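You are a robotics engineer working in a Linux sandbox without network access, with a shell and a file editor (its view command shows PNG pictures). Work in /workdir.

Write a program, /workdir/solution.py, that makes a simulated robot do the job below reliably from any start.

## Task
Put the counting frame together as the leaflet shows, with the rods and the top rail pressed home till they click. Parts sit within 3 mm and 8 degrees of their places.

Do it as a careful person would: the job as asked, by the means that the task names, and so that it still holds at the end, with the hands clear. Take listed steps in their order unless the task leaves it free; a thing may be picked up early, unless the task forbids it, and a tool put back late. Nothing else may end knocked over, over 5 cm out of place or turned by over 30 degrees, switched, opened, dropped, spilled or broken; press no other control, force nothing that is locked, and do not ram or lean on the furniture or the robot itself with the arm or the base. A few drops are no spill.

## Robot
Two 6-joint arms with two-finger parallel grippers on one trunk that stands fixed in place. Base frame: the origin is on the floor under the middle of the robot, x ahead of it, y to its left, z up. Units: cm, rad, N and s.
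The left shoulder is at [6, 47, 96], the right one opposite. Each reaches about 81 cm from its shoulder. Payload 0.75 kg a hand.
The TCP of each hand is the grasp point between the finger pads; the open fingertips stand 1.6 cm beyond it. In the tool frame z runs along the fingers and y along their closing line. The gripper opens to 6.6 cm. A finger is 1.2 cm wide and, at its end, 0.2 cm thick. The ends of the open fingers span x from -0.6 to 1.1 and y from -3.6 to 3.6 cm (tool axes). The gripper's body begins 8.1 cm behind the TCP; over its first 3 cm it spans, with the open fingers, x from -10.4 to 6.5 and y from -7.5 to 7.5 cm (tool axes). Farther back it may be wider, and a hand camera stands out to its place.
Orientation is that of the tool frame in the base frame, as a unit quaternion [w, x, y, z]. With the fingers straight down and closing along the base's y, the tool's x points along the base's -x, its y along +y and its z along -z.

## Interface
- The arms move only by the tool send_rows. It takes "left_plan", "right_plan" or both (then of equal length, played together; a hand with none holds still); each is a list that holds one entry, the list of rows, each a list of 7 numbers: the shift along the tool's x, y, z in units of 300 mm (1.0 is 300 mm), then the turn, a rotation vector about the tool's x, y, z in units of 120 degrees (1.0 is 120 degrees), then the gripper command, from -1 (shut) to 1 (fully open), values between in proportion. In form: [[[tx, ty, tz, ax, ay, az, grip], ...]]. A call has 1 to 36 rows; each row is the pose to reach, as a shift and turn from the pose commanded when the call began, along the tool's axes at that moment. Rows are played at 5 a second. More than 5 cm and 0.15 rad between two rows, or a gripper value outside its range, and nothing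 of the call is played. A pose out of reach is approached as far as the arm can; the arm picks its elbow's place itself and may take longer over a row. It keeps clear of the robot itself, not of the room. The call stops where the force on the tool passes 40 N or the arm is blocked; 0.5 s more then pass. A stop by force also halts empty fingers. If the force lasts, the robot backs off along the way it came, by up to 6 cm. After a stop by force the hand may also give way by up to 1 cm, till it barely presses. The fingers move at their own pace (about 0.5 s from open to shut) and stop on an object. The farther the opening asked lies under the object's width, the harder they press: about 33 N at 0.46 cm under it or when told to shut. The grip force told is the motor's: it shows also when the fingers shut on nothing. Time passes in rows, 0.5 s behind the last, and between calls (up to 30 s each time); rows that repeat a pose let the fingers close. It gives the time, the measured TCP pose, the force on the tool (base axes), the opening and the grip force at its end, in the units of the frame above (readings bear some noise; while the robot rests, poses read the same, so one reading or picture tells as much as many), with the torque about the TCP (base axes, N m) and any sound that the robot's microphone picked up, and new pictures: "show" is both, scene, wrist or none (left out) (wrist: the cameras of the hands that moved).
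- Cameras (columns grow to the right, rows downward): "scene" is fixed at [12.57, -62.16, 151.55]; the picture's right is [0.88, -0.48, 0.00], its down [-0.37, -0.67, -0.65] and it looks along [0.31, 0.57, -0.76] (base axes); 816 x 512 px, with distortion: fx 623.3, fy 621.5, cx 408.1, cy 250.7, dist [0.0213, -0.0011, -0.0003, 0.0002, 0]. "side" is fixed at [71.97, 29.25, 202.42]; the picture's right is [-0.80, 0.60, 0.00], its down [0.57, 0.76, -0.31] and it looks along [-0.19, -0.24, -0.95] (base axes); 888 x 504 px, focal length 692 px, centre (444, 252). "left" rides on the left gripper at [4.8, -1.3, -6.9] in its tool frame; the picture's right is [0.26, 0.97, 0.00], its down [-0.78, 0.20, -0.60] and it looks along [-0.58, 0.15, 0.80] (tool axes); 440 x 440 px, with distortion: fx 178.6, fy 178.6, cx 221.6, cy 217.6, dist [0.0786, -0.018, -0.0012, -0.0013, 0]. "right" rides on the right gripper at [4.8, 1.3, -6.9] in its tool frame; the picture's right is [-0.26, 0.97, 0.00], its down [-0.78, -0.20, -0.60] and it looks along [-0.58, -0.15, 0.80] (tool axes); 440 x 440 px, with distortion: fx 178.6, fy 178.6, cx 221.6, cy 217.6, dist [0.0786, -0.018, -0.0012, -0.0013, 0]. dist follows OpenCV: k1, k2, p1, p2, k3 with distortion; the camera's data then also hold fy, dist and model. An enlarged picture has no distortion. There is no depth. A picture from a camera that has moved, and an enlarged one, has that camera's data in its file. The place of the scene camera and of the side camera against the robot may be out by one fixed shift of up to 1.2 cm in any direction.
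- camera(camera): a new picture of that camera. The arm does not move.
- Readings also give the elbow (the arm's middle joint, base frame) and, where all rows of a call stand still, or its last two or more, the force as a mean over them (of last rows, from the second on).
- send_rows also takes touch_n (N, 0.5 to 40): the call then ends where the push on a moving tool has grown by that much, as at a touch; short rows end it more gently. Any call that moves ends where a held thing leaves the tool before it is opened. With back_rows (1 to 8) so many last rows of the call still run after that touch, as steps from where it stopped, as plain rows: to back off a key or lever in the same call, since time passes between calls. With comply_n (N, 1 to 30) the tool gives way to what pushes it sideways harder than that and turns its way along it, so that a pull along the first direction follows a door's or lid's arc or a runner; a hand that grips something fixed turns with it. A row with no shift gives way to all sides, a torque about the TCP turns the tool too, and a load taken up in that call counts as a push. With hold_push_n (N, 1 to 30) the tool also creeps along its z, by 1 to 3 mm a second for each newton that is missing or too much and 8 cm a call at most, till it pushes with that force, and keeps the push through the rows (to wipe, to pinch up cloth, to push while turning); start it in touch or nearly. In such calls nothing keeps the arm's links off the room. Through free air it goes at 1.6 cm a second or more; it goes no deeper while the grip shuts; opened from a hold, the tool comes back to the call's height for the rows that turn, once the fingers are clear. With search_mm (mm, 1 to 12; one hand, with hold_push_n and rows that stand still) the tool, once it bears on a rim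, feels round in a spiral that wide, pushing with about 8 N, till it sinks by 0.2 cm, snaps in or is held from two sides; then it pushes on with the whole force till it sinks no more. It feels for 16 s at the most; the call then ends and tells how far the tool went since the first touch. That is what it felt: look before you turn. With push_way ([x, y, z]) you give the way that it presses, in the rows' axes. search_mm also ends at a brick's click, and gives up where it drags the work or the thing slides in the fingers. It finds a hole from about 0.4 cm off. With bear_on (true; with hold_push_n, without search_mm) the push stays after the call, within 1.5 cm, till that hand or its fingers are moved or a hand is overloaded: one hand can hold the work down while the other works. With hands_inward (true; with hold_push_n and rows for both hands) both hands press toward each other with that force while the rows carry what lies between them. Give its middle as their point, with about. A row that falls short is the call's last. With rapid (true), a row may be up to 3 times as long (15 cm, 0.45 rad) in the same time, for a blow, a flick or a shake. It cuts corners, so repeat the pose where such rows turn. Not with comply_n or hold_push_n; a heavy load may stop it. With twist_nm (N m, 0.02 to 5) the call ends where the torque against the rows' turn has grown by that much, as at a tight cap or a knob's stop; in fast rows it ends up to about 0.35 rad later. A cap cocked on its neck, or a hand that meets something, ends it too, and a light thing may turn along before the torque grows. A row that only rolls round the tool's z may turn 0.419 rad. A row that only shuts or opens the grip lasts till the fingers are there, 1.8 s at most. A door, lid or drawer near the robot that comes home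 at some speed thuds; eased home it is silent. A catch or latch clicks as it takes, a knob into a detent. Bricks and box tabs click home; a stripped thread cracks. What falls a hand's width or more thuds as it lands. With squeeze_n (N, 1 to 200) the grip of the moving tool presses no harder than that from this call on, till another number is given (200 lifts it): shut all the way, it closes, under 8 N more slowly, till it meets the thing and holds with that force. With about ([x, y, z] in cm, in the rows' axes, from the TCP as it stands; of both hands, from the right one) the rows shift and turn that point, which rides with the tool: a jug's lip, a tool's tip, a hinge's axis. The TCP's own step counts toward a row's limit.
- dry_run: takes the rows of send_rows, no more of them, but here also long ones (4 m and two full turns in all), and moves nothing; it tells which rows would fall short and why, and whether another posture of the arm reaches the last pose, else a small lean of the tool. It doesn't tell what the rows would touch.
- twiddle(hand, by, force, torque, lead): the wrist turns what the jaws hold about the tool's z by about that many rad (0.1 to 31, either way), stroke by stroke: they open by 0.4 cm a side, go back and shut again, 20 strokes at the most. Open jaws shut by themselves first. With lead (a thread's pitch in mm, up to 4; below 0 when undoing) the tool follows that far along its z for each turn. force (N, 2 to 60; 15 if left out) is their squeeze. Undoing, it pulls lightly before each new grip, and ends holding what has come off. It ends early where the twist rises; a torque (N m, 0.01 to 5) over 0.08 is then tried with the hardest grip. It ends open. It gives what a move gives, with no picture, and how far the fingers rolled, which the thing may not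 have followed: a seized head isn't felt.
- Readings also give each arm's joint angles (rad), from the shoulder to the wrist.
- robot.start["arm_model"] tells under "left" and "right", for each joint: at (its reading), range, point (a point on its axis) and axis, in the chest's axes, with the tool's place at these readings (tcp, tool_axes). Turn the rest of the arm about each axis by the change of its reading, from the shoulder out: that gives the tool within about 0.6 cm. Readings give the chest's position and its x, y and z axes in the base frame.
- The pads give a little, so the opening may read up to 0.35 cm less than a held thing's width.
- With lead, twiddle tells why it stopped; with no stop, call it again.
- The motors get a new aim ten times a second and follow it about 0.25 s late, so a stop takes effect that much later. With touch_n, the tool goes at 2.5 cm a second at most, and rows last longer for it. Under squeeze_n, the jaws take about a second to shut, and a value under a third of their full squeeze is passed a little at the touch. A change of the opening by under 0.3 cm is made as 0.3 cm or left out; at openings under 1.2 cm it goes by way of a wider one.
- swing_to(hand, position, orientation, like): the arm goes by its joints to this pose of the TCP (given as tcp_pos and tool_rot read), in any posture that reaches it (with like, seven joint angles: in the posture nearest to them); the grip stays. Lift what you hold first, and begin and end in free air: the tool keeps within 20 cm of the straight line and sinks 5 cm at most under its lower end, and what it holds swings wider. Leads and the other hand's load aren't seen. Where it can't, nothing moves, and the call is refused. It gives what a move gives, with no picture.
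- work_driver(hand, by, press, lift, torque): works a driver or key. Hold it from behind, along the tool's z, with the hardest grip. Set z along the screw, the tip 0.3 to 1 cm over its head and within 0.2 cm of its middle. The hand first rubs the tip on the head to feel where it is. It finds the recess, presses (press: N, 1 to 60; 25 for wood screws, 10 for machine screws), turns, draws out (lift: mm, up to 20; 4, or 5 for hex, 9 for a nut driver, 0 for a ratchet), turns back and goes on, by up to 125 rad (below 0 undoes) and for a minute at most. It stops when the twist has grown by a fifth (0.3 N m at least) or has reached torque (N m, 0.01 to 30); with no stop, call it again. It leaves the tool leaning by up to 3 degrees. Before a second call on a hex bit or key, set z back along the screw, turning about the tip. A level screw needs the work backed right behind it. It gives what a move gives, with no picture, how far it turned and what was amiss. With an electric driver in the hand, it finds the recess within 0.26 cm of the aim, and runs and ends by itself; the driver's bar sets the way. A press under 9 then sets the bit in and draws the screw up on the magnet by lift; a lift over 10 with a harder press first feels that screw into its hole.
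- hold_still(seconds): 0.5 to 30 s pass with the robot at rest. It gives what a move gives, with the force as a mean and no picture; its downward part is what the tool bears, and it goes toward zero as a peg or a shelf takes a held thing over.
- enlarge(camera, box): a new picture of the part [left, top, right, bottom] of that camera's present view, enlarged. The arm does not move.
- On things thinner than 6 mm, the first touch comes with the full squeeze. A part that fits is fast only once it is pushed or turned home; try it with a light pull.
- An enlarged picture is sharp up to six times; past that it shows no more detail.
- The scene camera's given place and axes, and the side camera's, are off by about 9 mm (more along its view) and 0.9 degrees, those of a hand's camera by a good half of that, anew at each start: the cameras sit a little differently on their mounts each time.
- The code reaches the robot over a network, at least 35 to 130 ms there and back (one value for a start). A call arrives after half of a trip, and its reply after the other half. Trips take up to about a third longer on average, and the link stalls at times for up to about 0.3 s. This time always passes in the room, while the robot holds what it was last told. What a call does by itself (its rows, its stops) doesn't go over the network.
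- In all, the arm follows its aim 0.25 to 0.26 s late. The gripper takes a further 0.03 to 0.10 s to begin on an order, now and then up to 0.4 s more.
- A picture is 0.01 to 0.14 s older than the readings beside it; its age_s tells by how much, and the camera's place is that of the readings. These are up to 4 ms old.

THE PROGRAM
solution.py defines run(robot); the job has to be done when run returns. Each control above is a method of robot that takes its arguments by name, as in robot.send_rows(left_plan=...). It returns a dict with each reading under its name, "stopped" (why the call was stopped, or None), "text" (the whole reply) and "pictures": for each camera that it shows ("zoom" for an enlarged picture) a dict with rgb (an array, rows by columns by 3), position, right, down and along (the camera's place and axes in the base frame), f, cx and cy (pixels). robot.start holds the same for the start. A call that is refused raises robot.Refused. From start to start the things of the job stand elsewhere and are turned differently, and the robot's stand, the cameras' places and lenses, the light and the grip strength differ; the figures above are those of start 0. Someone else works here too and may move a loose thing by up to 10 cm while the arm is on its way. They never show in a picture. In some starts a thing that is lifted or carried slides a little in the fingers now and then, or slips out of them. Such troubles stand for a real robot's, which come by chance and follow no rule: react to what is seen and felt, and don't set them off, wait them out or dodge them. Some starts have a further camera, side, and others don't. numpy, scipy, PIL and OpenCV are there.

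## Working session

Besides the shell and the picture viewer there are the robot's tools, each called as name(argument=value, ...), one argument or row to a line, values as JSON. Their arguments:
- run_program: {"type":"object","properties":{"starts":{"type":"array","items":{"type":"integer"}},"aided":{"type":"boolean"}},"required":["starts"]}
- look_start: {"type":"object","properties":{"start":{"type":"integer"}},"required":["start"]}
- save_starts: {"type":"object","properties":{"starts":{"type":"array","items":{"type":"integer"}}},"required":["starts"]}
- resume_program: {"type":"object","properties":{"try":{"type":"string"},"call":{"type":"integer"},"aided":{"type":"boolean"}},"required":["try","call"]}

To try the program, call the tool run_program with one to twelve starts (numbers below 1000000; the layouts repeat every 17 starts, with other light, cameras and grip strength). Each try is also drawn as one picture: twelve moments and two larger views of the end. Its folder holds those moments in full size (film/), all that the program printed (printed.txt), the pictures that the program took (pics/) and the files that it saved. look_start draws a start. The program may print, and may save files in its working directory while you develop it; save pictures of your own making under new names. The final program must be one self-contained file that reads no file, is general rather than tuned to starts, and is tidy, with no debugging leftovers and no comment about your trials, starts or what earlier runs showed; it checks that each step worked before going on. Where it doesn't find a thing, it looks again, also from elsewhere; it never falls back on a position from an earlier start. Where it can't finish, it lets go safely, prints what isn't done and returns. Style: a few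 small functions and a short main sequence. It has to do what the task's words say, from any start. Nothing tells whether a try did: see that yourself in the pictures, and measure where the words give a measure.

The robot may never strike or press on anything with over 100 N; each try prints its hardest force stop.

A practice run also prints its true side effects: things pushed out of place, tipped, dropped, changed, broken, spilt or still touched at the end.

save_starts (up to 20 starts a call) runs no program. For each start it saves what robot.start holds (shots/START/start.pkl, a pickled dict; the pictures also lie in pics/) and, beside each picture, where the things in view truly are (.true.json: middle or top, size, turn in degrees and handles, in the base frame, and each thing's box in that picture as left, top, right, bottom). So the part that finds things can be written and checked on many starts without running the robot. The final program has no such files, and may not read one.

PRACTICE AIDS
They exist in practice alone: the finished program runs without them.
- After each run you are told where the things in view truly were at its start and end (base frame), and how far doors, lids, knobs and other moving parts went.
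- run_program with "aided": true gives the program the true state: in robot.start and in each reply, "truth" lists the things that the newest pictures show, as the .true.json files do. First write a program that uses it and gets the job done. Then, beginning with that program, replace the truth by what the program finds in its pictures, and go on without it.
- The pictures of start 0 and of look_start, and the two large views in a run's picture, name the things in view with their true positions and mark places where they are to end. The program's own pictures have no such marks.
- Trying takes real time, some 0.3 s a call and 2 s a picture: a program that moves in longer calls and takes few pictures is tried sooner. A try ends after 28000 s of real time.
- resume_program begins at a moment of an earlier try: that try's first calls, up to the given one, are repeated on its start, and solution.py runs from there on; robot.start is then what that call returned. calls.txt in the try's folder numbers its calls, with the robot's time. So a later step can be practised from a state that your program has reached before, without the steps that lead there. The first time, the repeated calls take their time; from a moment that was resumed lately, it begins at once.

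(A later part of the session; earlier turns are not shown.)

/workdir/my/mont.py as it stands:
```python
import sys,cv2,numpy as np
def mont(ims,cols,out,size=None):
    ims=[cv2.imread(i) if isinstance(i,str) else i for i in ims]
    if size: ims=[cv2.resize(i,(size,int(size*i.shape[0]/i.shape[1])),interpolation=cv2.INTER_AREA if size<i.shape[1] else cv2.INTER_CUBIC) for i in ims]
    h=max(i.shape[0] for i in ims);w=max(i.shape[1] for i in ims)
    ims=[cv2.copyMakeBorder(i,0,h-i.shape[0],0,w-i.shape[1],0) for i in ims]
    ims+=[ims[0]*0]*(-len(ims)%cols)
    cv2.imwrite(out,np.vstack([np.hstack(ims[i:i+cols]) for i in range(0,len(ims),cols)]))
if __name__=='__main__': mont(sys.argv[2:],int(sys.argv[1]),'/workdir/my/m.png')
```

```bash
cd /workdir/my; cat p8_job.py p9_main.py; cat rec.py build.py mv.py
```

```text
# ---------------------------------------------------------------- handling the parts

FAINT = 0.12
SLIDES = sorted((pose([x, 0, z], [0, turn, 0]) for x, z, turn in product((0, -0.3, 0.3, -0.7, 0.7), (0, -0.3, 0.3, -0.7, 0.7), (0, -0.15, 0.15))),
                key=lambda slide: norm(twist(slide) * [1, 1, 1, 1, 3, 1]))


def raised(frame, height):
    return frame @ pose(UP * height)


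def sight(bench, thing, view):
    """Corrects the pose of a thing, and of all that rides on it, from a view."""
    group, before = bench.group(thing), thing.pose
    if view.arm.held:
        view.arm.held.pose = view.tool @ view.arm.in_hand
    if thing is bench.stand:
        move(group, levelled(before))
    turn = {"bead": 0, "rod": (0.02, 0.02, 0), "stand": (0.008, 0.008, 0.02)}.get(thing.name, (0, 0, 0.02))
    match = locate(group, [view], (0.3, 0.3, 0.1), turn, bench.things, (16, 8, 4, 2, 2), ample=FAINT)
    note("sight", thing.name, round(match, 2), thing.place - before[:3, 3], *[thing.pose[:2, 2] * 100] * (thing.name == "stand"), view=view)  # dev
    if match < 0.45:
        move(group, before)
        raise Missed("the %s isn't where it was" % thing.name)


def holds(arm):
    return -0.6 < arm.width - WIDTH[arm.held.name] < (0.6 if arm.held.name in BARS else 0.15)


def sight_held(bench, arm, view):
    """Corrects the pose of the held part in the hand."""
    thing = arm.held
    if not holds(arm):
        raise Missed("the %s has slipped" % thing.name)
    thing.pose = view.tool @ arm.in_hand
    if thing.name in ("bead", "rail"):
        view = arm.look_closely(view, thing.points)
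    pads, glossy = view.tool @ pose(PAD), thing.name == "rail"
    starts = [pads @ slide @ inverse(pose(PAD)) @ arm.in_hand for slide in SLIDES if not (glossy and slide[0, 2])]
    match = search(thing, view, starts, (0.2, 0.05, 0.2), (0.02, 0.01 if glossy else 0.08, 0.02), bench.things, (20, 14, 10, 5, 3, 2), pads,
                   0.35 if view.enlarged else FAINT)
    note("held", thing.name, round(match, 2), twist(inverse(pads) @ thing.pose @ inverse(arm.in_hand) @ pose(PAD)), arm.width, view=view)  # dev
    if match < 0.42:
        raise Missed("the %s has shifted in the fingers" % thing.name)
    if thing.name == "rod":  # The picture tells the direction of its tip, but not the distance.
        ray, shift = unit(thing.place - view.eye), thing.place - starts[0][:3, 3]
        thing.pose = pose(shift - ray * (shift @ ray)) @ starts[0]
    arm.in_hand = inverse(view.tool) @ thing.pose


def let_go(arm, up, back):
    arm.grip(min(max(arm.width, WIDTH[arm.held.name]) + SLACK, 6.6))
    arm.held = None
    arm.slide(withdrawn(arm.tool(), up, back))


def pick(bench, thing, arm, grasp, frame):
    """Takes a part, turned like this frame, with this hold and lifts it clear."""
    way, thing.pose = TO_PART[thing.name], frame
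    arm.grip(WIDTH[thing.name] + GAPE)
    bench.travel(arm, arm.posture(withdrawn(thing.pose @ grasp, *way[0])))
    sight(bench, thing.base or thing, arm.look())
    arm.come_down(withdrawn(thing.pose @ grasp, *np.multiply(way[0], 0.5)), [0, 0, 1], 0.25)
    sight(bench, thing, arm.look())
    arm.slide(thing.pose @ grasp, 0.6)
    note("at grasp", twist(inverse(thing.pose @ grasp) @ arm.tool()))  # dev
    arm.grip(0)
    miss = twist(inverse(arm.tool()) @ thing.pose @ grasp) * [1, 0, 1, 0, 1, 0]
    arm.held, arm.in_hand, thing.base = thing, pose(miss[:3], miss[3:]) @ inverse(grasp), None
    if not holds(arm):
        let_go(arm, *way[0])
        raise Missed("the %s isn't between the fingers" % thing.name)
    arm.slide(raised(thing.pose, 4.5) @ grasp, 1.0)
    sight_held(bench, arm, arm.look())


def set_down(bench, arm, frame):
    """Puts the held part on the table."""
    bench.travel(arm, arm.posture(withdrawn(frame @ inverse(arm.in_hand), 4, 1)))
    arm.come_down(raised(frame, 0.05) @ inverse(arm.in_hand), arm.in_hand[:3, 3], 1)
    arm.held.pose = frame
    let_go(arm, 4, 1)


def put_aside(bench, arm):
    """Lays the held part on a free spot of the table."""
    thing = arm.held
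    rest = pose([-7.5, 0, 0.7], [0, np.radians(75), 0]) if thing.name == "rod" else pose(UP * 0.5)
    options = (best_spin(bench, arm, thing, spot, rest @ inverse(arm.in_hand), [(4, 1), (0, 0)], WIDTH[thing.name] + SLACK)
               for spot in free_spots(bench, "beam" if thing.name == "rod" else thing.name, [thing]))
    room, spot = max(options, key=lambda pair: min(pair[0], 0.5), default=(-np.inf, None))
    if room < -0.4:
        raise Missed("there is no room to put the %s down" % thing.name)
    set_down(bench, arm, spot @ rest)


def fetch(bench, name, colour, place):
    """Picks up a part for a place; one that no hand can take there directly is first moved to a better spot."""
    things = bench.loose(name, colour)
    if not things:
        raise Missed("no %s %s can be found" % (colour or "loose", name))
    room, choice = plan(bench, things, place, TO_PLACE[name])
    note("PLAN", name, colour, room)  # dev
    if room < 0.4 and name != "rod" and (relay := plan_relay(bench, things, place, room + 0.2)):
        note("RELAY", relay[0].place, relay[1].side, relay[4][:3, 3])  # dev
        pick(bench, *relay[:4])
        set_down(bench, relay[1], relay[4])
        room, choice = plan(bench, things, place, TO_PLACE[name])
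    if room < -0.2:
        raise Missed("no %s is in reach" % name)
    note("  with", choice[1].side, room, choice[0].place, "pitch", round(np.degrees(np.arccos(-choice[2][2, 2]))), "az", *[round(np.degrees(np.arctan2(f[1, 0], f[0, 0]))) for f in choice[3:]])  # dev
    pick(bench, *choice[:4])


def carry(bench, arm, mouth):
    """Carries the held part to above a pose in the stand; gives that pose, turned as suits the hold."""
    name = arm.held.name
    room, end = best_spin(bench, arm, arm.held, bench.stand.pose @ mouth, inverse(arm.in_hand), TO_PLACE[name], WIDTH[name] + SLACK)
    note("carry", room)  # dev
    if room < -0.4:
        raise Missed("the %s can't be put in place as it is held" % name)
    bench.travel(arm, arm.posture(withdrawn(end @ inverse(arm.in_hand), *TO_PLACE[name][0])))
    return inverse(bench.stand.pose) @ end


def line_up(bench, arm, mouth, way):
    """Brings the held part to just short of a pose in the stand, as the hand's camera sees them."""
    for height, within in ((0.9, 0.6), (0.4, 0.1)):
        view = arm.look()
        sight_held(bench, arm, view)
        sight(bench, bench.stand, view)
        frame = bench.stand.pose @ mouth @ pose(way * height)
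        arm.come_down(frame @ inverse(arm.in_hand), arm.in_hand[:3, 3], within, frame[:3, :3] @ way)


def lower(bench, arm, frame, push=0):
    """Lowers the held part to a pose in the stand, with a push if it drags; gives by how much it stays above."""
    target, trim = bench.stand.pose @ frame, arm.trim
    arm.slide(target @ inverse(arm.in_hand), 0.3)
    note("lowered", arm.held.name, frame[2, 3], twist(inverse(target) @ arm.tool() @ arm.in_hand), arm.force)  # dev
    if push and 0.25 < (inverse(target) @ arm.tool() @ arm.in_hand)[2, 3] < 0.55:
        for arm.trim in (trim + push * arm.give(arm.in_hand[:3, 3]), trim):
            arm.follow([arm.goal] * 2)
            note("  pushed", twist(inverse(target) @ arm.tool() @ arm.in_hand), arm.force)  # dev
    return (inverse(target) @ arm.tool() @ arm.in_hand)[2, 3]


def engage(bench, arm, mouth):
    """Starts the held part on its pegs, or in its hole along the line of sight; gives the aim that worked."""
    name, eye = arm.held.name, (inverse(arm.in_hand) @ arm.mount)[:3, 3]
    way = eye / eye[2] if name == "rod" else UP
    for offset in ((0, 0), (-0.17, 0), (0.17, 0), (0, 0.17), (0, -0.17), (-0.3, 0)):
        aim = mouth @ pose([*offset, 0])
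        line_up(bench, arm, aim, way)
        if name == "rod":
            entered = lower(bench, arm, aim @ pose(-0.4 * way)) < 0.75 and lower(bench, arm, raised(aim, -1.2)) < 0.55
        else:
            entered = lower(bench, arm, raised(aim, -0.6), 4 if name in BARS else 6) < 0.28
        if entered:
            return aim
        note("BLOCKED", offset)  # dev
        arm.slide(withdrawn(arm.tool(), 2.5, 0))
    raise Missed("the %s doesn't go on" % name)


def press(arm, point):
    """Bears down on a point that rides with the tool, ever harder, till something clicks."""
    trim, clicks = arm.trim, arm.clicks
    for force in range(4, 48, 4):
        arm.trim = trim + force * arm.give(point)
        arm.follow([arm.goal] * 2)
        miss = apply(arm.tool(), point) - apply(arm.tool(arm.goal), point)
        note("press", force, miss, twist(arm.tool() @ inverse(arm.tool(arm.goal)))[3:] * 100, arm.force)  # dev
        if arm.clicks > clicks or norm(arm.force) > 34 or norm(miss) > 1.2:
            break
    arm.trim = trim
    arm.follow([arm.goal] * 2)


def press_home(bench, thing):
    """Presses a part down with the shut fingers."""
    arm, grasp = plan_press(bench, thing)
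    finger, before = PRESSES[thing.name][2], bench.stand.pose
    arm.grip(0)
    bench.travel(arm, arm.posture(withdrawn(thing.pose @ grasp, 3, 0)))
    sight(bench, bench.stand, arm.look())
    arm.come_down(withdrawn(thing.pose @ grasp, 0.4, 0), finger, 0.12)
    arm.slide(withdrawn(thing.pose @ grasp, -0.1, 0), 0.3)
    press(arm, finger)
    arm.slide(withdrawn(thing.pose @ grasp, 3, 0))
    move(bench.group(bench.stand), before)


def look_for(bench, name, colour, seat):
    """Looks at a seat from in front and then from the sides; gives the part if it is there, or stuck above it."""
    arm, stand, thing = bench.active, bench.stand, part(name, bench.stand.pose @ seat, colour)
    bench.things = [other for other in bench.things if other.seat is not seat] + [thing]
    thing.seat = seat
    heights, play, tilt = (np.arange(0, PIN - seat[2, 3] - 0.5, 0.8), 0.4, 0.05) if name in BARS else ([0], 0.2, 0)
    for azimuth in np.array([12, -15, 35, -40]) * (1 if arm.side == "right" else -1):
        goal = arm.posture(withdrawn(facing(apply(stand.pose @ seat, thing.solids[0].middle), azimuth, 39), 9.5, 10))
        if not arm.allows(goal) or bench.clearance(arm, goal, 6.6) < 1:
            continue
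        bench.travel(arm, goal)
        arm.grip(6.6)
        view = arm.look()
        sight(bench, stand, view)
        starts = [stand.pose @ raised(seat, height) for height in heights]
        match = search(thing, view, starts, (0.05, 0.05, play), (0, tilt, 0), bench.things, (20 * play, 4, 2, 2), None, FAINT)
        note("INSPECT", name, match, twist(inverse(stand.pose @ seat) @ thing.pose), view=view)  # dev
        if match > 0.55 and (name in BARS or norm(thing.place - starts[0][:3, 3]) < 0.45):
            thing.base, thing.pose = stand, thing.pose if name in BARS else starts[0]
            return thing
    bench.things.remove(thing)
    return None


# ---------------------------------------------------------------- the job

# Per part: the height in the stand at which it meets its hole or pegs, how far below it is led on, and the way back.
FITTING = {"rod": (BASE, [], (1, 3)), "bead": (SOCKET + ROD + BEAD / 2, [1.35], (4, 0)),
           "beam": (PIN, [1.6, 2.6, 3.6, 4.6, 5.65], (7, 0)), "rail": (PIN, [0.9], (4, 0))}


def steps():
    """The leaflet's steps: each part with its colour and its seat in the stand."""
    def row(name, height, colours=(None,) * 3):
        return [(name, colour, pose([k * PITCH, 0, height])) for k, colour in zip((1, 0, -1), colours)]

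    layers = [("yellow",) * 3] * 3 + [("yellow", "green", "yellow")]
    return [*row("rod", SOCKET), *(step for k, colours in enumerate(layers) for step in row("bead", BASE + BEAD * (k + 0.5), colours)),
            ("beam", None, pose(UP * SHOULDER)), *row("bead", SHOULDER + 1.2 + BEAD / 2, ("red",) * 3), ("rail", None, pose(UP * CROWN))]


def put_on(bench, name, colour, seat):
    """Fetches a part, unless a hand has it already, and leaves it on the stand."""
    meet, depths, way_back = FITTING[name]
    mouth = pose([*seat[:2, 3], meet])
    if not bench.active.held:
        fetch(bench, name, colour, bench.stand.pose @ mouth)
    arm, thing = bench.active, bench.active.held
    mouth = engage(bench, arm, carry(bench, arm, mouth))
    for depth in depths:
        if lower(bench, arm, raised(mouth, -depth)) > 0.35:
            break
    let_go(arm, *way_back)
    bench.things.remove(thing)


def see_home(bench, name, colour, seat, clicks):
    """Sees that a part is in its place; it is pressed till it clicks or, if it has no click, till it lies on its seat."""
    for _ in range(5):
        thing = look_for(bench, name, colour, seat)
        if not thing:
            raise Missed("the %s isn't in its place" % name)
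        ends = apply(inverse(bench.stand.pose @ seat) @ thing.pose, [[-SPAN, 0, 0], [SPAN, 0, 0]])
        if bench.clicks > clicks if name in ("rod", "rail") else ends[:, 2].max() < 0.28:
            return
        press_home(bench, thing)
    raise Missed("the %s doesn't go home" % name)


def back_off(bench, keep):
    """Takes the working hand up out of trouble; it keeps its part only if told to and if it still holds it well."""
    arm = bench.active
    ways = [withdrawn(arm.tool(), *way) for way in ((7, 0), (5, 1), (3, 4), (2, 8))]
    ways = [way for way in ways if arm.stretch(way) < REACH]
    if ways and arm.tool()[2, 3] < bench.table + 22:
        arm.slide(ways[0])
    if arm.held and arm.width < 0.3:
        bench.things.remove(arm.held)
        arm.held = None
    if arm.held and not (keep and holds(arm)):
        put_aside(bench, arm)


def do_step(bench, name, colour, seat):
    """Puts a part in its place and sees that it is there; after a mishap it looks round and tries again."""
    clicks = bench.clicks
    for attempt in range(TRIES):
        try:
            if attempt or not bench.scenery:
                back_off(bench, keep=attempt % 2)
                bench.survey()
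            if not attempt or bench.active.held or not look_for(bench, name, colour, seat):
                put_on(bench, name, colour, seat)
            see_home(bench, name, colour, seat, clicks)
            return True
        except (Missed, bench.active.robot.Refused) as trouble:
            print("Trying again:", trouble)
            note("MISSED", trouble)  # dev
    return False


TRIES = 4


def run(robot):
    bench, todo = Bench(robot), steps()
    todo = [s for i, s in enumerate(todo) if i in globals().get("ONLY", range(99))]  # dev
    while todo and do_step(bench, *todo[0]):
        todo.pop(0)
    if todo:
        print("Not done:", ", ".join("%s %s" % (colour, name) if colour else name for name, colour, _ in todo))
    try:
        back_off(bench, keep=False)
        bench.park()
    except (Missed, robot.Refused) as trouble:
        print("The hand stays where it is:", trouble)


import pickle as _pk, traceback as _tb, time as _time, os as _os
_LOG = open("log.txt", "w"); _N = [0]; _CAL = {}
_survey = Bench.survey
def _s(b):
    _survey(b); _CAL or _CAL.update(err={a.side: a.errors for a in b.arms}, white={a.side: a.white for a in b.arms}, table=b.table, things=[(t.name, t.colour, t.pose) for t in b.things])
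    note("survey", len(b.things), b.table, b.stand.place)
Bench.survey = _s
def note(*a, view=None):
    if view is not None:
        _N[0] += 1
        im = view.rgb.clip(0, 255).astype("u1")[..., ::-1]; S = 880 / im.shape[1]
        im = cv2.resize(im, None, fx=S, fy=S, interpolation=cv2.INTER_CUBIC)
        for t in getattr(locate, "traces", []):
            if t.view is view:
                for p, o in zip(t.project(t.points), t.matches() > 0.08):
                    cv2.circle(im, tuple(int(v) for v in ((p + .5) * S - .5) * 8), 9, (0, 255, 0) if o else (255, 0, 255), -1, cv2.LINE_AA, 3)
        _os.makedirs("v", exist_ok=True); cv2.imwrite("v/%03d.jpg" % _N[0], im[::-1, ::-1]); a += ("v%d" % _N[0],)
    print("[%d]" % len(REC.log), *[round(float(x), 2) if isinstance(x, float) else x for x in a], file=_LOG, flush=True)
class _Rec:
    def __init__(s, robot):
        s._r, s.start, s.Refused, s.log, s.old = robot, robot.start, robot.Refused, [], []
        if globals().get("RESUME"):
            L = _pk.load(open(RESUME[0], "rb")); s.start, s.old = L["start"], L["log"][:RESUME[1]]
    def __getattr__(s, name):
        def call(**kw):
            if len(s.log) < len(s.old):
                n, k, r = s.old[len(s.log)]; s.log.append((n, k, r))
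                assert n == name, ("diverged", len(s.log), n, name)
                if isinstance(r, str): raise s.Refused(r)
                return {**r, "pictures": {c: {**p, "rgb": cv2.imdecode(p["rgb"], 1)} for c, p in r.get("pictures", {}).items()}}
            try:
                r = getattr(s._r, name)(**kw)
            except s.Refused as e:
                s.log.append((name, kw, str(e))); note("REFUSED", name, str(e)[:300]); raise
            k = dict(r)
            if "pictures" in k:
                k["pictures"] = {c: {**p, "rgb": cv2.imencode(".png", p["rgb"])[1]} for c, p in r["pictures"].items()}
            s.log.append((name, kw, k))
            if "truth" in r and name in ("camera", "enlarge"):
                T = r["truth"]; T = T["things"] if isinstance(T, dict) else T
                for t in T:
                    if "stand" in str(t.get("name")) and name == "camera" and _N[1:] != [str(t["centre"])]: _N[1:] = [str(t["centre"])]; note("TRUE stand", t["centre"], t["tilt"])
            if r.get("stopped"): note("STOP", r["stopped"][:130])
            for l in r["text"].split("\n"):
                if any(w in l for w in ("heard", "reach", "short")): note("TEXT", l[:200])
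            return r
        return call
_run = run
def run(robot):
    np.set_printoptions(precision=2, suppress=True, linewidth=200)
    globals()["REC"] = rec = _Rec(robot)
    try:
        _run(rec)
    except Exception:
        print(_tb.format_exc()[-700:]); note(_tb.format_exc())
    finally:
        _pk.dump(dict(start=rec.start, log=rec.log, cal=_CAL), open("rec.pkl", "wb"))
import sys,os
D=os.path.dirname(os.path.abspath(__file__))
parts=[f for f in sorted(os.listdir(D)) if f[0]=='p' and f[1].isdigit() and f.endswith('.py')]+sys.argv[1:]
open(D+'/../solution.py','w').write(''.join(open(f'{D}/{f}').read() for f in parts))
import sys,glob
from mont import mont
d=glob.glob('/workdir/runs/'+sys.argv[1])[0];n=sys.argv[2:]
mont([f'{d}/v/{int(i):03d}.jpg' for i in n],2 if len(n) in(2,4) else 3,'/workdir/my/m.png',700 if len(n)<=4 else 520)
```

```bash
cd /workdir/runs; grep -v come_down 020_start13/log.txt | cut -c1-190 | head -150
```

```text
[5] TRUE stand [53.4, -15.1, 81.6] 0
[32]    try stand [ 52.67 -15.  ] 0.5 [ 53.17 -15.34  73.1 ]
[32] FOUND stand 0.5
[32]    try holder [ 55. -38.] 0.4 [ 55.61 -38.46  73.1 ]
[32] FOUND holder 0.4 [ 55.61 -38.46  73.1 ]
[32]    try beam [ 44.   -15.33] 0.57 [ 43.84 -15.54  73.1 ]
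[32] FOUND beam 0.57 [ 43.84 -15.54  73.1 ]
[32]    try rail [ 38.   -16.67] 0.54 [ 38.08 -16.99  73.1 ]
[32] FOUND rail 0.54 [ 38.08 -16.99  73.1 ]
[32] FOUND beads y0.45 y0.43 r0.52 g0.57 y0.37 y0.49 y0.47 y0.48 y0.50 r0.57 r0.64 y0.55 y0.52 y0.49 y0.50 y0.14 y0.13
[32]    try stand [ 53.26 -15.41] 0.5 [ 53.26 -15.41  72.89]
[32] FOUND stand 0.5
[32]    try holder [ 55.72 -38.59] 0.41 [ 55.72 -38.59  72.89]
[32] FOUND holder 0.41 [ 55.72 -38.59  72.89]
[32]    try beam [ 43.92 -15.6 ] 0.57 [ 43.91 -15.6   72.89]
[32] FOUND beam 0.57 [ 43.91 -15.6   72.89]
[32]    try rail [ 38.16 -17.06] 0.54 [ 38.16 -17.05  72.89]
[32] FOUND rail 0.54 [ 38.16 -17.05  72.89]
[32] FOUND beads y0.36 y0.45 y0.43 r0.52 g0.57 y0.50 y0.48 y0.49 y0.50 r0.58 r0.63 y0.50 y0.54 y0.50 y0.12 y0.14 y0.50
[32] FOUND rod 0.51
[32] FOUND rod 0.54
[32] FOUND rod 0.57
[32] survey 22 72.87 [ 53.26 -15.41  72.87]
[32] PLAN rod None 0.96
[32]   with right 0.96 [ 54.85 -34.49  73.55] pitch 40 az -1 24
[35] sight holder 0.86 [-0.1   0.01 -0.06] v1
[37] sight rod 0.8 [ 0.27 -0.06  0.1 ] v2
[38] at grasp [-0.07  0.15  0.06 -0.   -0.    0.  ]
[41] held rod 0.78 [-0.03  0.03 -0.35  0.01  0.02 -0.  ] 0.64 v3
[41] carry 0.98
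[44] held rod 0.86 [-0.09  0.05  0.13 -0.01  0.02  0.01] 0.64 v4
[44] sight stand 0.88 [-0.08 -0.01 -0.  ] [0.  0.5] v5
[46] held rod 0.88 [ 0.19 -0.08 -0.06 -0.01 -0.02 -0.  ] 0.64 v6
[46] sight stand 0.86 [ 0.02 -0.03  0.04] [-0.15  0.55] v7
[50] lowered rod 2.0 [ 0.   -0.05 -0.05  0.   -0.   -0.  ] [-11.8  -8.8   2.6]
[51] lowered rod 1.2 [ 0.08 -0.12  0.06  0.   -0.01  0.  ] [3.  1.8 4. ]
[57] sight stand 0.93 [ 0.06  0.04 -0.03] [-0.43  0.28] v8
[57] INSPECT rod 0.85 [-0.01 -0.    0.05  0.    0.    0.  ] v9
[57] plan press 1.0 right [0.67 0.74]
[60] sight stand 0.79 [ 0.08 -0.05 -0.04] [-0.03  0.24] v10
[63] press 4 [ 0.12 -0.07  0.16] [ 0.12 -0.36 -0.05] [-0.1  2.8  8.6]
[64] press 8 [ 0.17 -0.12  0.14] [ 0.08 -0.7  -0.16] [ 1.   2.1 15.1]
[65] TEXT heard: snap
[65] press 12 [ 0.11 -0.12  0.04] [ 0.12 -0.37 -0.07] [ 3.5  5.8 16.1]
[70] sight stand 0.94 [-0.03 -0.02  0.02] [-0.53  0.19] v11
[70] INSPECT rod 0.8 [-0.    0.   -0.09  0.    0.    0.  ] v12
[70] PLAN rod None 0.98
[70]   with right 0.98 [ 55.64 -38.54  73.46] pitch 40 az -17 16
[74] sight holder 0.82 [0.02 0.01 0.08] v13
[76] sight rod 0.77 [-0.03 -0.    0.09] v14
[77] at grasp [ 0.02 -0.03 -0.08 -0.    0.    0.  ]
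[80] held rod 0.82 [-0.1   0.05  0.15  0.01  0.02 -0.  ] 0.64 v15
[80] carry 0.99
[83] held rod 0.86 [-0.09  0.07  0.12  0.01  0.01 -0.  ] 0.64 v16
[83] sight stand 0.87 [ 0.04 -0.01 -0.09] [-0.48  0.18] v17
[85] held rod 0.85 [-0.09  0.06  0.15  0.01  0.01 -0.  ] 0.64 v18
[85] sight stand 0.79 [-0.04 -0.01  0.07] [-0.42  0.18] v19
[89] lowered rod 2.0 [ 0.08 -0.02 -0.06 -0.   -0.    0.01] [-10.2  -7.8   3.8]
[90] lowered rod 1.2 [ 0.14 -0.04  0.13 -0.   -0.01  0.  ] [4.3 2.  4. ]
[95] sight stand 0.91 [-0.02  0.02  0.03] [-0.48  0.13] v20
[95] INSPECT rod 0.85 [-0.09 -0.02  0.2   0.    0.    0.  ] v21
[95] plan press 1.0 right [0.91 0.4 ]
[98] sight stand 0.8 [-0.3  -0.2  -0.05] [-0.25  0.24] v22
[101] press 4 [-0.2  -0.04 -0.83] [-0.54  1.59  0.25] [3.6 1.2 4.7]
[102] press 8 [-0.34 -0.17 -1.57] [-1.34  3.02 -0.12] [1.9 0.8 3.7]
[108] sight stand 0.92 [ 0.02 -0.01 -0.  ] [-0.48  0.15] v23
[108] INSPECT rod 0.43 [-0.13 -0.02  0.01  0.    0.    0.  ] v24
[110] sight stand 0.96 [ 0.04  0.06 -0.04] [-0.52  0.32] v25
[110] INSPECT rod 0.74 [-0.16  0.04  0.19  0.    0.    0.  ] v26
[110] plan press 1.0 right [0.91 0.4 ]
[113] sight stand 0.77 [ 0.01 -0.11 -0.05] [0.24 0.97] v27
[116] press 4 [-0.23 -0.11 -0.81] [-0.87  1.5   0.08] [2.4 1.8 4.1]
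[117] press 8 [-0.55 -0.25 -1.72] [-1.9   3.65  0.22] [-0.8 -1.2  3.4]
[123] sight stand 0.92 [-0.05 -0.03  0.  ] [-0.48  0.12] v28
[123] INSPECT rod 0.42 [-0.12 -0.02  0.    0.    0.    0.  ] v29
[125] sight stand 0.96 [ 0.01  0.01 -0.01] [-0.52  0.33] v30
[125] INSPECT rod 0.73 [-0.16  0.04  0.18  0.    0.    0.  ] v31
[125] plan press 1.0 right [0.92 0.4 ]
[128] sight stand 0.8 [ 0.05 -0.04 -0.05] [0.08 0.73] v32
[131] press 4 [-0.26  0.01 -0.68] [-0.23  1.55  0.14] [3.1 1.5 4.3]
[132] press 8 [-0.42 -0.11 -1.5 ] [-1.54  3.04 -0.29] [3.  1.1 2.3]
[138] sight stand 0.92 [-0.02 -0.01  0.02] [-0.52  0.09] v33
[138] INSPECT rod 0.44 [-0.12 -0.02 -0.    0.    0.    0.  ] v34
[140] sight stand 0.96 [ 0.01 -0.01 -0.03] [-0.46  0.35] v35
[140] INSPECT rod 0.75 [-0.16  0.04  0.19  0.    0.    0.  ] v36
[140] plan press 1.0 right [0.92 0.4 ]
[143] sight stand 0.77 [ 0.08 -0.01 -0.06] [-0.   0.7] v37
[147] press 4 [-0.17 -0.1  -0.6 ] [-0.25  1.24 -0.22] [3.5 1.4 3.6]
[148] press 8 [-0.46 -0.01 -1.39] [-1.29  3.27  1.13] [2.3 2.8 4. ]
[154] sight stand 0.92 [-0.01 -0.    0.01] [-0.44  0.1 ] v38
[154] INSPECT rod 0.43 [-0.12 -0.02 -0.    0.    0.    0.  ] v39
[156] sight stand 0.96 [ 0.   -0.01 -0.01] [-0.46  0.33] v40
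[156] INSPECT rod 0.74 [-0.17  0.04  0.21  0.    0.    0.  ] v41
[156] plan press 1.0 right [0.92 0.4 ]
[159] sight stand 0.77 [ 0.03 -0.   -0.05] [0.05 0.5 ] v42
[162] press 4 [-0.21 -0.1  -0.75] [-0.6   1.16 -0.22] [3.5 0.9 2.9]
[163] press 8 [-0.53 -0.14 -1.47] [-1.51  3.34  0.49] [1.2 1.2 3.4]
[165] MISSED the rod doesn't go home
[197]    try stand [ 53.23 -15.42] 0.51 [ 53.27 -15.41  72.87]
[197] FOUND stand 0.51
[197]    try holder [ 55.65 -38.57] 0.48 [ 55.86 -38.56  72.87]
[197] FOUND holder 0.48 [ 55.86 -38.56  72.87]
[197]    try beam [ 43.92 -15.6 ] 0.59 [ 43.94 -15.59  72.87]
[197] FOUND beam 0.59 [ 43.94 -15.59  72.87]
[197]    try rail [ 38.16 -17.05] 0.61 [ 38.18 -17.05  72.87]
[197] FOUND rail 0.61 [ 38.18 -17.05  72.87]
[197] FOUND beads y0.41 r0.50 y0.43 y0.35 g0.57 r0.63 y0.51 y0.41 y0.49 y0.45 y0.49 r0.59 y0.52 y0.45 y0.54 y0.11
[197] FOUND rod 0.46
[197] FOUND rod 0.1
[197] FOUND rod 0.05
[197] survey 22 72.87 [ 53.27 -15.41  72.87]
[199] sight stand 0.92 [0.01 0.04 0.02] [-0.5   0.03] v43
[199] INSPECT rod 0.42 [-0.13 -0.02  0.01  0.    0.    0.  ] v44
[201] sight stand 0.96 [-0.07 -0.04 -0.05] [-0.48  0.33] v45
[201] INSPECT rod 0.73 [-0.17  0.05  0.17  0.    0.    0.  ] v46
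[203] sight stand 0.93 [0.   0.01 0.05] [-0.52  0.15] v47
[203] INSPECT rod 0.39 [-0.13 -0.02  0.01  0.    0.    0.  ] v48
[205] sight stand 0.96 [ 0.03  0.01 -0.03] [-0.49  0.31] v49
[205] INSPECT rod 0.72 [-0.17  0.05  0.18  0.    0.    0.  ] v50
[205] plan press 1.0 right [0.91 0.4 ]
[208] sight stand 0.8 [ 0.08 -0.01 -0.05] [-0.04  0.57] v51
[211] press 4 [-0.29 -0.04 -0.85] [-1.05  1.43  0.73] [1.  2.4 3.2]
[212] press 8 [-0.5  -0.12 -1.55] [-1.41  2.82  0.48] [1.2 1.4 2.9]
[218] sight stand 0.91 [-0.   -0.06 -0.  ] [-0.52  0.13] v52
[218] INSPECT rod 0.46 [-0.13 -0.02  0.    0.    0.    0.  ] v53
[220] sight stand 0.96 [ 0.01  0.03 -0.02] [-0.44  0.34] v54
[220] INSPECT rod 0.71 [-0.15  0.04  0.15  0.    0.    0.  ] v55
[220] plan press 1.0 right [0.91 0.4 ]
[223] sight stand 0.77 [ 0.06  0.03 -0.06] [-0.02  0.47] v56
[226] press 4 [-0.37 -0.03 -0.89] [-0.97  1.52  0.62] [2.8 2.8 3.4]
[227] press 8 [-0.55 -0.12 -1.51] [-1.26  2.92  0.65] [2.  1.8 4.4]
[233] sight stand 0.93 [-0.03  0.02  0.02] [-0.52  0.08] v57
[233] INSPECT rod 0.48 [-0.13 -0.02  0.03  0.    0.    0.  ] v58
[235] sight stand 0.97 [ 0.02 -0.01 -0.03] [-0.44  0.38] v59
[235] INSPECT rod 0.72 [-0.16  0.04  0.15  0.    0.    0.  ] v60
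[235] plan press 1.0 right [0.91 0.4 ]
[238] sight stand 0.77 [ 0.03 -0.04 -0.03] [0.03 0.62] v61
[242] press 4 [-0.18 -0.09 -0.85] [-0.71  1.31  0.44] [3.  0.8 4.4]
[243] press 8 [-0.4  -0.19 -1.58] [-1.12  2.98  0.17] [2.9 2.3 4.2]
[249] sight stand 0.93 [ 0.01 -0.    0.02] [-0.5  0.1] v62
[249] INSPECT rod 0.42 [-0.11 -0.02  0.41  0.    0.    0.  ] v63
[251] sight stand 0.96 [-0.01  0.01 -0.01] [-0.44  0.35] v64
[251] INSPECT rod 0.42 [-0.13  0.04  0.1   0.    0.    0.  ] v65
[253] sight stand 0.92 [ 0.03 -0.1   0.02] [-0.55 -0.03] v66
[253] INSPECT rod 0.23 [-0.09 -0.05 -0.03  0.    0.    0.  ] v67
[255] sight stand 0.93 [-0.03  0.08  0.03] [-0.3   0.39] v68
[255] INSPECT rod 0.83 [-0.03  0.02  0.27  0.    0.    0.  ] v69
[255] plan press 1.0 right [0.91 0.4 ]
[259] sight stand 0.79 [-0.   -0.03 -0.08] [-0.23  0.41] v70
[262] press 4 [-0.28  0.08 -0.83] [-0.45  1.51  0.57] [1.6 1.8 3.2]
```

```bash
cd /workdir/my; python mv.py 020_start13 10 21 22 24 26 27; cd ../runs; grep -v come_down 020_start16/log.txt | cut -c1-190 | sed -n 20,130p
```

```text
[32] FOUND rod 0.59
[32] FOUND rod 0.61
[32] FOUND rod 0.64
[32] survey 22 72.95 [54.85 -4.8  72.95]
[32] PLAN rod None 0.88
[32]   with right 0.88 [ 55.11 -27.88  73.6 ] pitch 40 az 0 38
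[35] sight holder 0.9 [-0.16  0.06 -0.16] v1
[38] sight rod 0.85 [ 0.05 -0.02  0.05] v2
[39] at grasp [ 0.12  0.15  0.07  0.   -0.   -0.  ]
[42] held rod 0.79 [-0.07  0.05 -0.05 -0.01  0.    0.01] 0.62 v3
[42] carry 0.99
[45] held rod 0.84 [ 0.13 -0.08 -0.13 -0.   -0.02  0.  ] 0.62 v4
[45] sight stand 0.88 [-0.2  -0.02 -0.01] [0.32 0.42] v5
[48] held rod 0.84 [ 0.12 -0.07 -0.09 -0.01 -0.01  0.  ] 0.62 v6
[48] sight stand 0.87 [ 0.   -0.02  0.  ] [0.32 0.49] v7
[50] lowered rod 2.0 [ 0.07  0.03  0.22  0.   -0.   -0.  ] [-16.5 -14.3   1.8]
[51] lowered rod 1.2 [ 0.16 -0.04  0.13 -0.   -0.   -0.  ] [4.3 4.4 5.1]
[56] sight stand 0.94 [0.05 0.01 0.  ] [-0.36  0.  ] v8
[56] INSPECT rod 0.83 [0.21 0.04 0.22 0.   0.   0.  ] v9
[56] plan press 1.0 right [0.59 0.81]
[59] sight stand 0.79 [ 0.03 -0.3  -0.06] [ 0.12 -0.24] v10
[64] press 4 [-0.2   0.05 -0.89] [-0.85  1.17  0.67] [1.8 2.8 2.9]
[65] press 8 [-0.4  -0.17 -1.88] [-2.31  2.03  0.61] [0.6 0.6 3.5]
[70] sight stand 0.94 [-0.   -0.01  0.  ] [-0.39  0.05] v11
[70] INSPECT rod 0.23 [0.07 0.01 0.03 0.   0.   0.  ] v12
[72] sight stand 0.95 [-0.05 -0.03  0.01] [-0.48  0.18] v13
[72] INSPECT rod 0.66 [ 0.15 -0.04 -0.2   0.    0.    0.  ] v14
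[72] plan press 1.0 right [0.59 0.8 ]
[76] sight stand 0.8 [-0.02 -0.01 -0.1 ] [0.15 0.46] v15
[79] press 4 [-0.32 -0.   -1.22] [-2.07  1.22  0.65] [-2.1 -1.   3.3]
[84] sight stand 0.94 [ 0.04  0.05 -0.01] [-0.4   0.07] v16
[84] INSPECT rod 0.17 [0.07 0.01 0.01 0.   0.   0.  ] v17
[86] sight stand 0.95 [-0.01 -0.08  0.  ] [-0.38  0.31] v18
[86] INSPECT rod 0.51 [ 0.15 -0.04 -0.01  0.    0.    0.  ] v19
[88] sight stand 0.93 [ 0.06  0.09 -0.02] [-0.29 -0.2 ] v20
[88] INSPECT rod 0.38 [0.07 0.04 0.17 0.   0.   0.  ] v21
[88] MISSED the rod isn't in its place
[119]    try stand [54.74 -4.81] 0.5 [54.85 -4.82 72.95]
[119] FOUND stand 0.5
[119]    try holder [ 54.47 -23.66] 0.44 [ 54.64 -23.6   72.95]
[119] FOUND holder 0.44 [ 54.64 -23.6   72.95]
[119]    try beam [ 30.27 -20.34] 0.63 [ 30.27 -20.37  72.95]
[119] FOUND beam 0.63 [ 30.27 -20.37  72.95]
[119]    try rail [39.36 -0.26] 0.6 [39.38 -0.28 72.95]
[119] FOUND rail 0.6 [39.38 -0.28 72.95]
[119] FOUND beads y0.47 y0.43 g0.57 y0.37 y0.43 r0.58 y0.52 r0.60 y0.47 y0.54 y0.52 y0.54 r0.61 y0.57 y0.62 y0.20
[119] FOUND rod 0.04
[119] FOUND rod 0.62
[119] FOUND rod 0.62
[119] survey 21 72.95 [54.85 -4.82 72.95]
[121] sight stand 0.94 [-0.13  0.05 -0.01] [-0.36  0.04] v22
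[121] INSPECT rod 0.19 [ 0.07  0.01 -0.    0.    0.    0.  ] v23
[123] sight stand 0.93 [ 0.03 -0.04 -0.01] [-0.34 -0.22] v24
[123] INSPECT rod 0.39 [0.08 0.05 0.16 0.   0.   0.  ] v25
[123] PLAN rod None 0.99
[123]   with right 0.99 [ 54.66 -23.61  73.58] pitch 40 az 40 38
[127] sight holder 0.84 [-0.03  0.02 -0.06] v26
[129] sight rod 0.9 [0.05 0.07 0.01] v27
[130] at grasp [-0.08 -0.05 -0.06 -0.   -0.   -0.  ]
[133] held rod 0.79 [ 0.1   0.    0.22 -0.    0.01 -0.  ] 0.64 v28
[133] carry 1.0
[137] held rod 0.86 [-0.02  0.   -0.09 -0.01 -0.    0.01] 0.64 v29
[137] sight stand 0.86 [-0.06  0.01  0.02] [0.32 0.49] v30
[140] held rod 0.86 [ 0.06 -0.05 -0.12 -0.    0.01  0.  ] 0.64 v31
[140] sight stand 0.9 [-0.01 -0.01 -0.02] [0.27 0.59] v32
[143] lowered rod 2.0 [ 0.19 -0.22  0.36  0.   -0.01 -0.  ] [-15.8 -15.5   3.6]
[144] lowered rod 1.2 [ 0.8  -0.35  1.06  0.   -0.03 -0.01] [13.3  7.1 13.3]
[144] BLOCKED (0, 0)
[146] TRUE stand [53.8, -4.9, 81.6] 0
[146] held rod 0.88 [ 0.   -0.01  0.12  0.    0.05 -0.  ] 0.64 v33
[146] sight stand 0.81 [-0.72  0.5  -0.02] [0.29 0.29] v34
[148] TRUE stand [52.7, -4.1, 81.7] 0
[148] held rod 0.87 [-0.24  0.06  0.25  0.02  0.02 -0.01] 0.64 v35
[148] sight stand 0.73 [-1.04  0.8  -0.04] [ 0.1  -0.06] v36
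[154] lowered rod 2.0 [ 0.15 -0.02  0.27 -0.   -0.   -0.  ] [-16.4 -18.9   3. ]
[155] lowered rod 1.2 [ 0.81 -0.01  1.06  0.   -0.03  0.  ] [11.4  9.6 13.9]
[155] BLOCKED (-0.17, 0)
[157] TRUE stand [52.4, -3.0, 81.6] 0
[157] held rod 0.88 [-0.33  0.15  0.36  0.02  0.07  0.01] 0.64 v37
[157] sight stand 0.77 [-0.41  1.1   0.03] [0.2  0.08] v38
[159] TRUE stand [53.3, -3.1, 82.3] 13
[159] held rod 0.82 [-0.34  0.1   0.29  0.02  0.05  0.  ] 0.64 v39
[159] sight stand 0.45 [-0.72 -0.24 -0.12] [-0.19 -0.82] v40
[164] lowered rod 2.0 [ 0.19  0.08  0.47  0.   -0.01  0.  ] [-17.5 -17.7   4.9]
[165] lowered rod 1.2 [ 0.81  0.24  1.18  0.   -0.03  0.02] [14.1 18.2 12.9]
[165] BLOCKED (0.17, 0)
[167] TRUE stand [53.4, -3.1, 82.3] 12
[167] held rod 0.78 [-0.11  0.12  0.54  0.02  0.22  0.01] 0.64 v41
[167] sight stand 0.39 [ 0.08 -0.02 -0.02] [ 0.14 -0.38] v42
[167] MISSED the stand isn't where it was
[206]    try stand [51.78 -2.65] 0.22 [53.08 -2.25 72.95]
[206]    try stand [52. -2.] 0.22 [53.08 -2.26 72.95]
[206]    try stand [ 67.67 -21.33] 0.15 [ 69.45 -21.51  72.95]
[206]    try stand [ 52.67 -61.33] 0.14 [ 54.67 -64.41  72.95]
[206]    try stand [ 51.33 -46.67] 0.17 [ 52.43 -48.25  72.95]
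[206]    try stand [45.   -4.33] 0.08 [44.93 -5.15 72.95]
[206]    try stand [ 46.67 -52.  ] 0.15 [ 48.35 -53.38  72.95]
[206]    try stand [ 66.   -56.67] 0.12 [ 62.77 -55.26  72.95]
[206]    try stand [ 72.33 -20.33] 0.12 [ 75.28 -19.64  72.95]
[206]    try stand [ 45.67 -44.67] 0.14 [ 46.63 -46.57  72.95]
[206]    try stand [59.    0.67] 0.13 [61.14  0.55 72.95]
[206]    try stand [ 72.33 -17.33] 0.11 [ 75.22 -17.92  72.95]
[206]    try stand [ 73.67 -40.33] 0.13 [ 77.43 -43.97  72.95]
[206]    try stand [57.67  3.67] 0.09 [59.91  4.03 72.95]
[206]    try stand [72.33 -4.67] 0.13 [74.9  -5.02 72.95]
[206]    try stand [ 61.67 -62.67] 0.13 [ 59.15 -61.97  72.95]
[206]    try stand [ 72.67 -60.33] 0.1 [ 74.81 -61.75  72.95]
[206] FOUND stand 0.22
[206] MISSED the stand can't be found
[236]    try stand [51.78 -2.65] 0.21 [53.16 -2.31 72.95]
[236]    try stand [52. -2.] 0.21 [53.16 -2.31 72.95]
```

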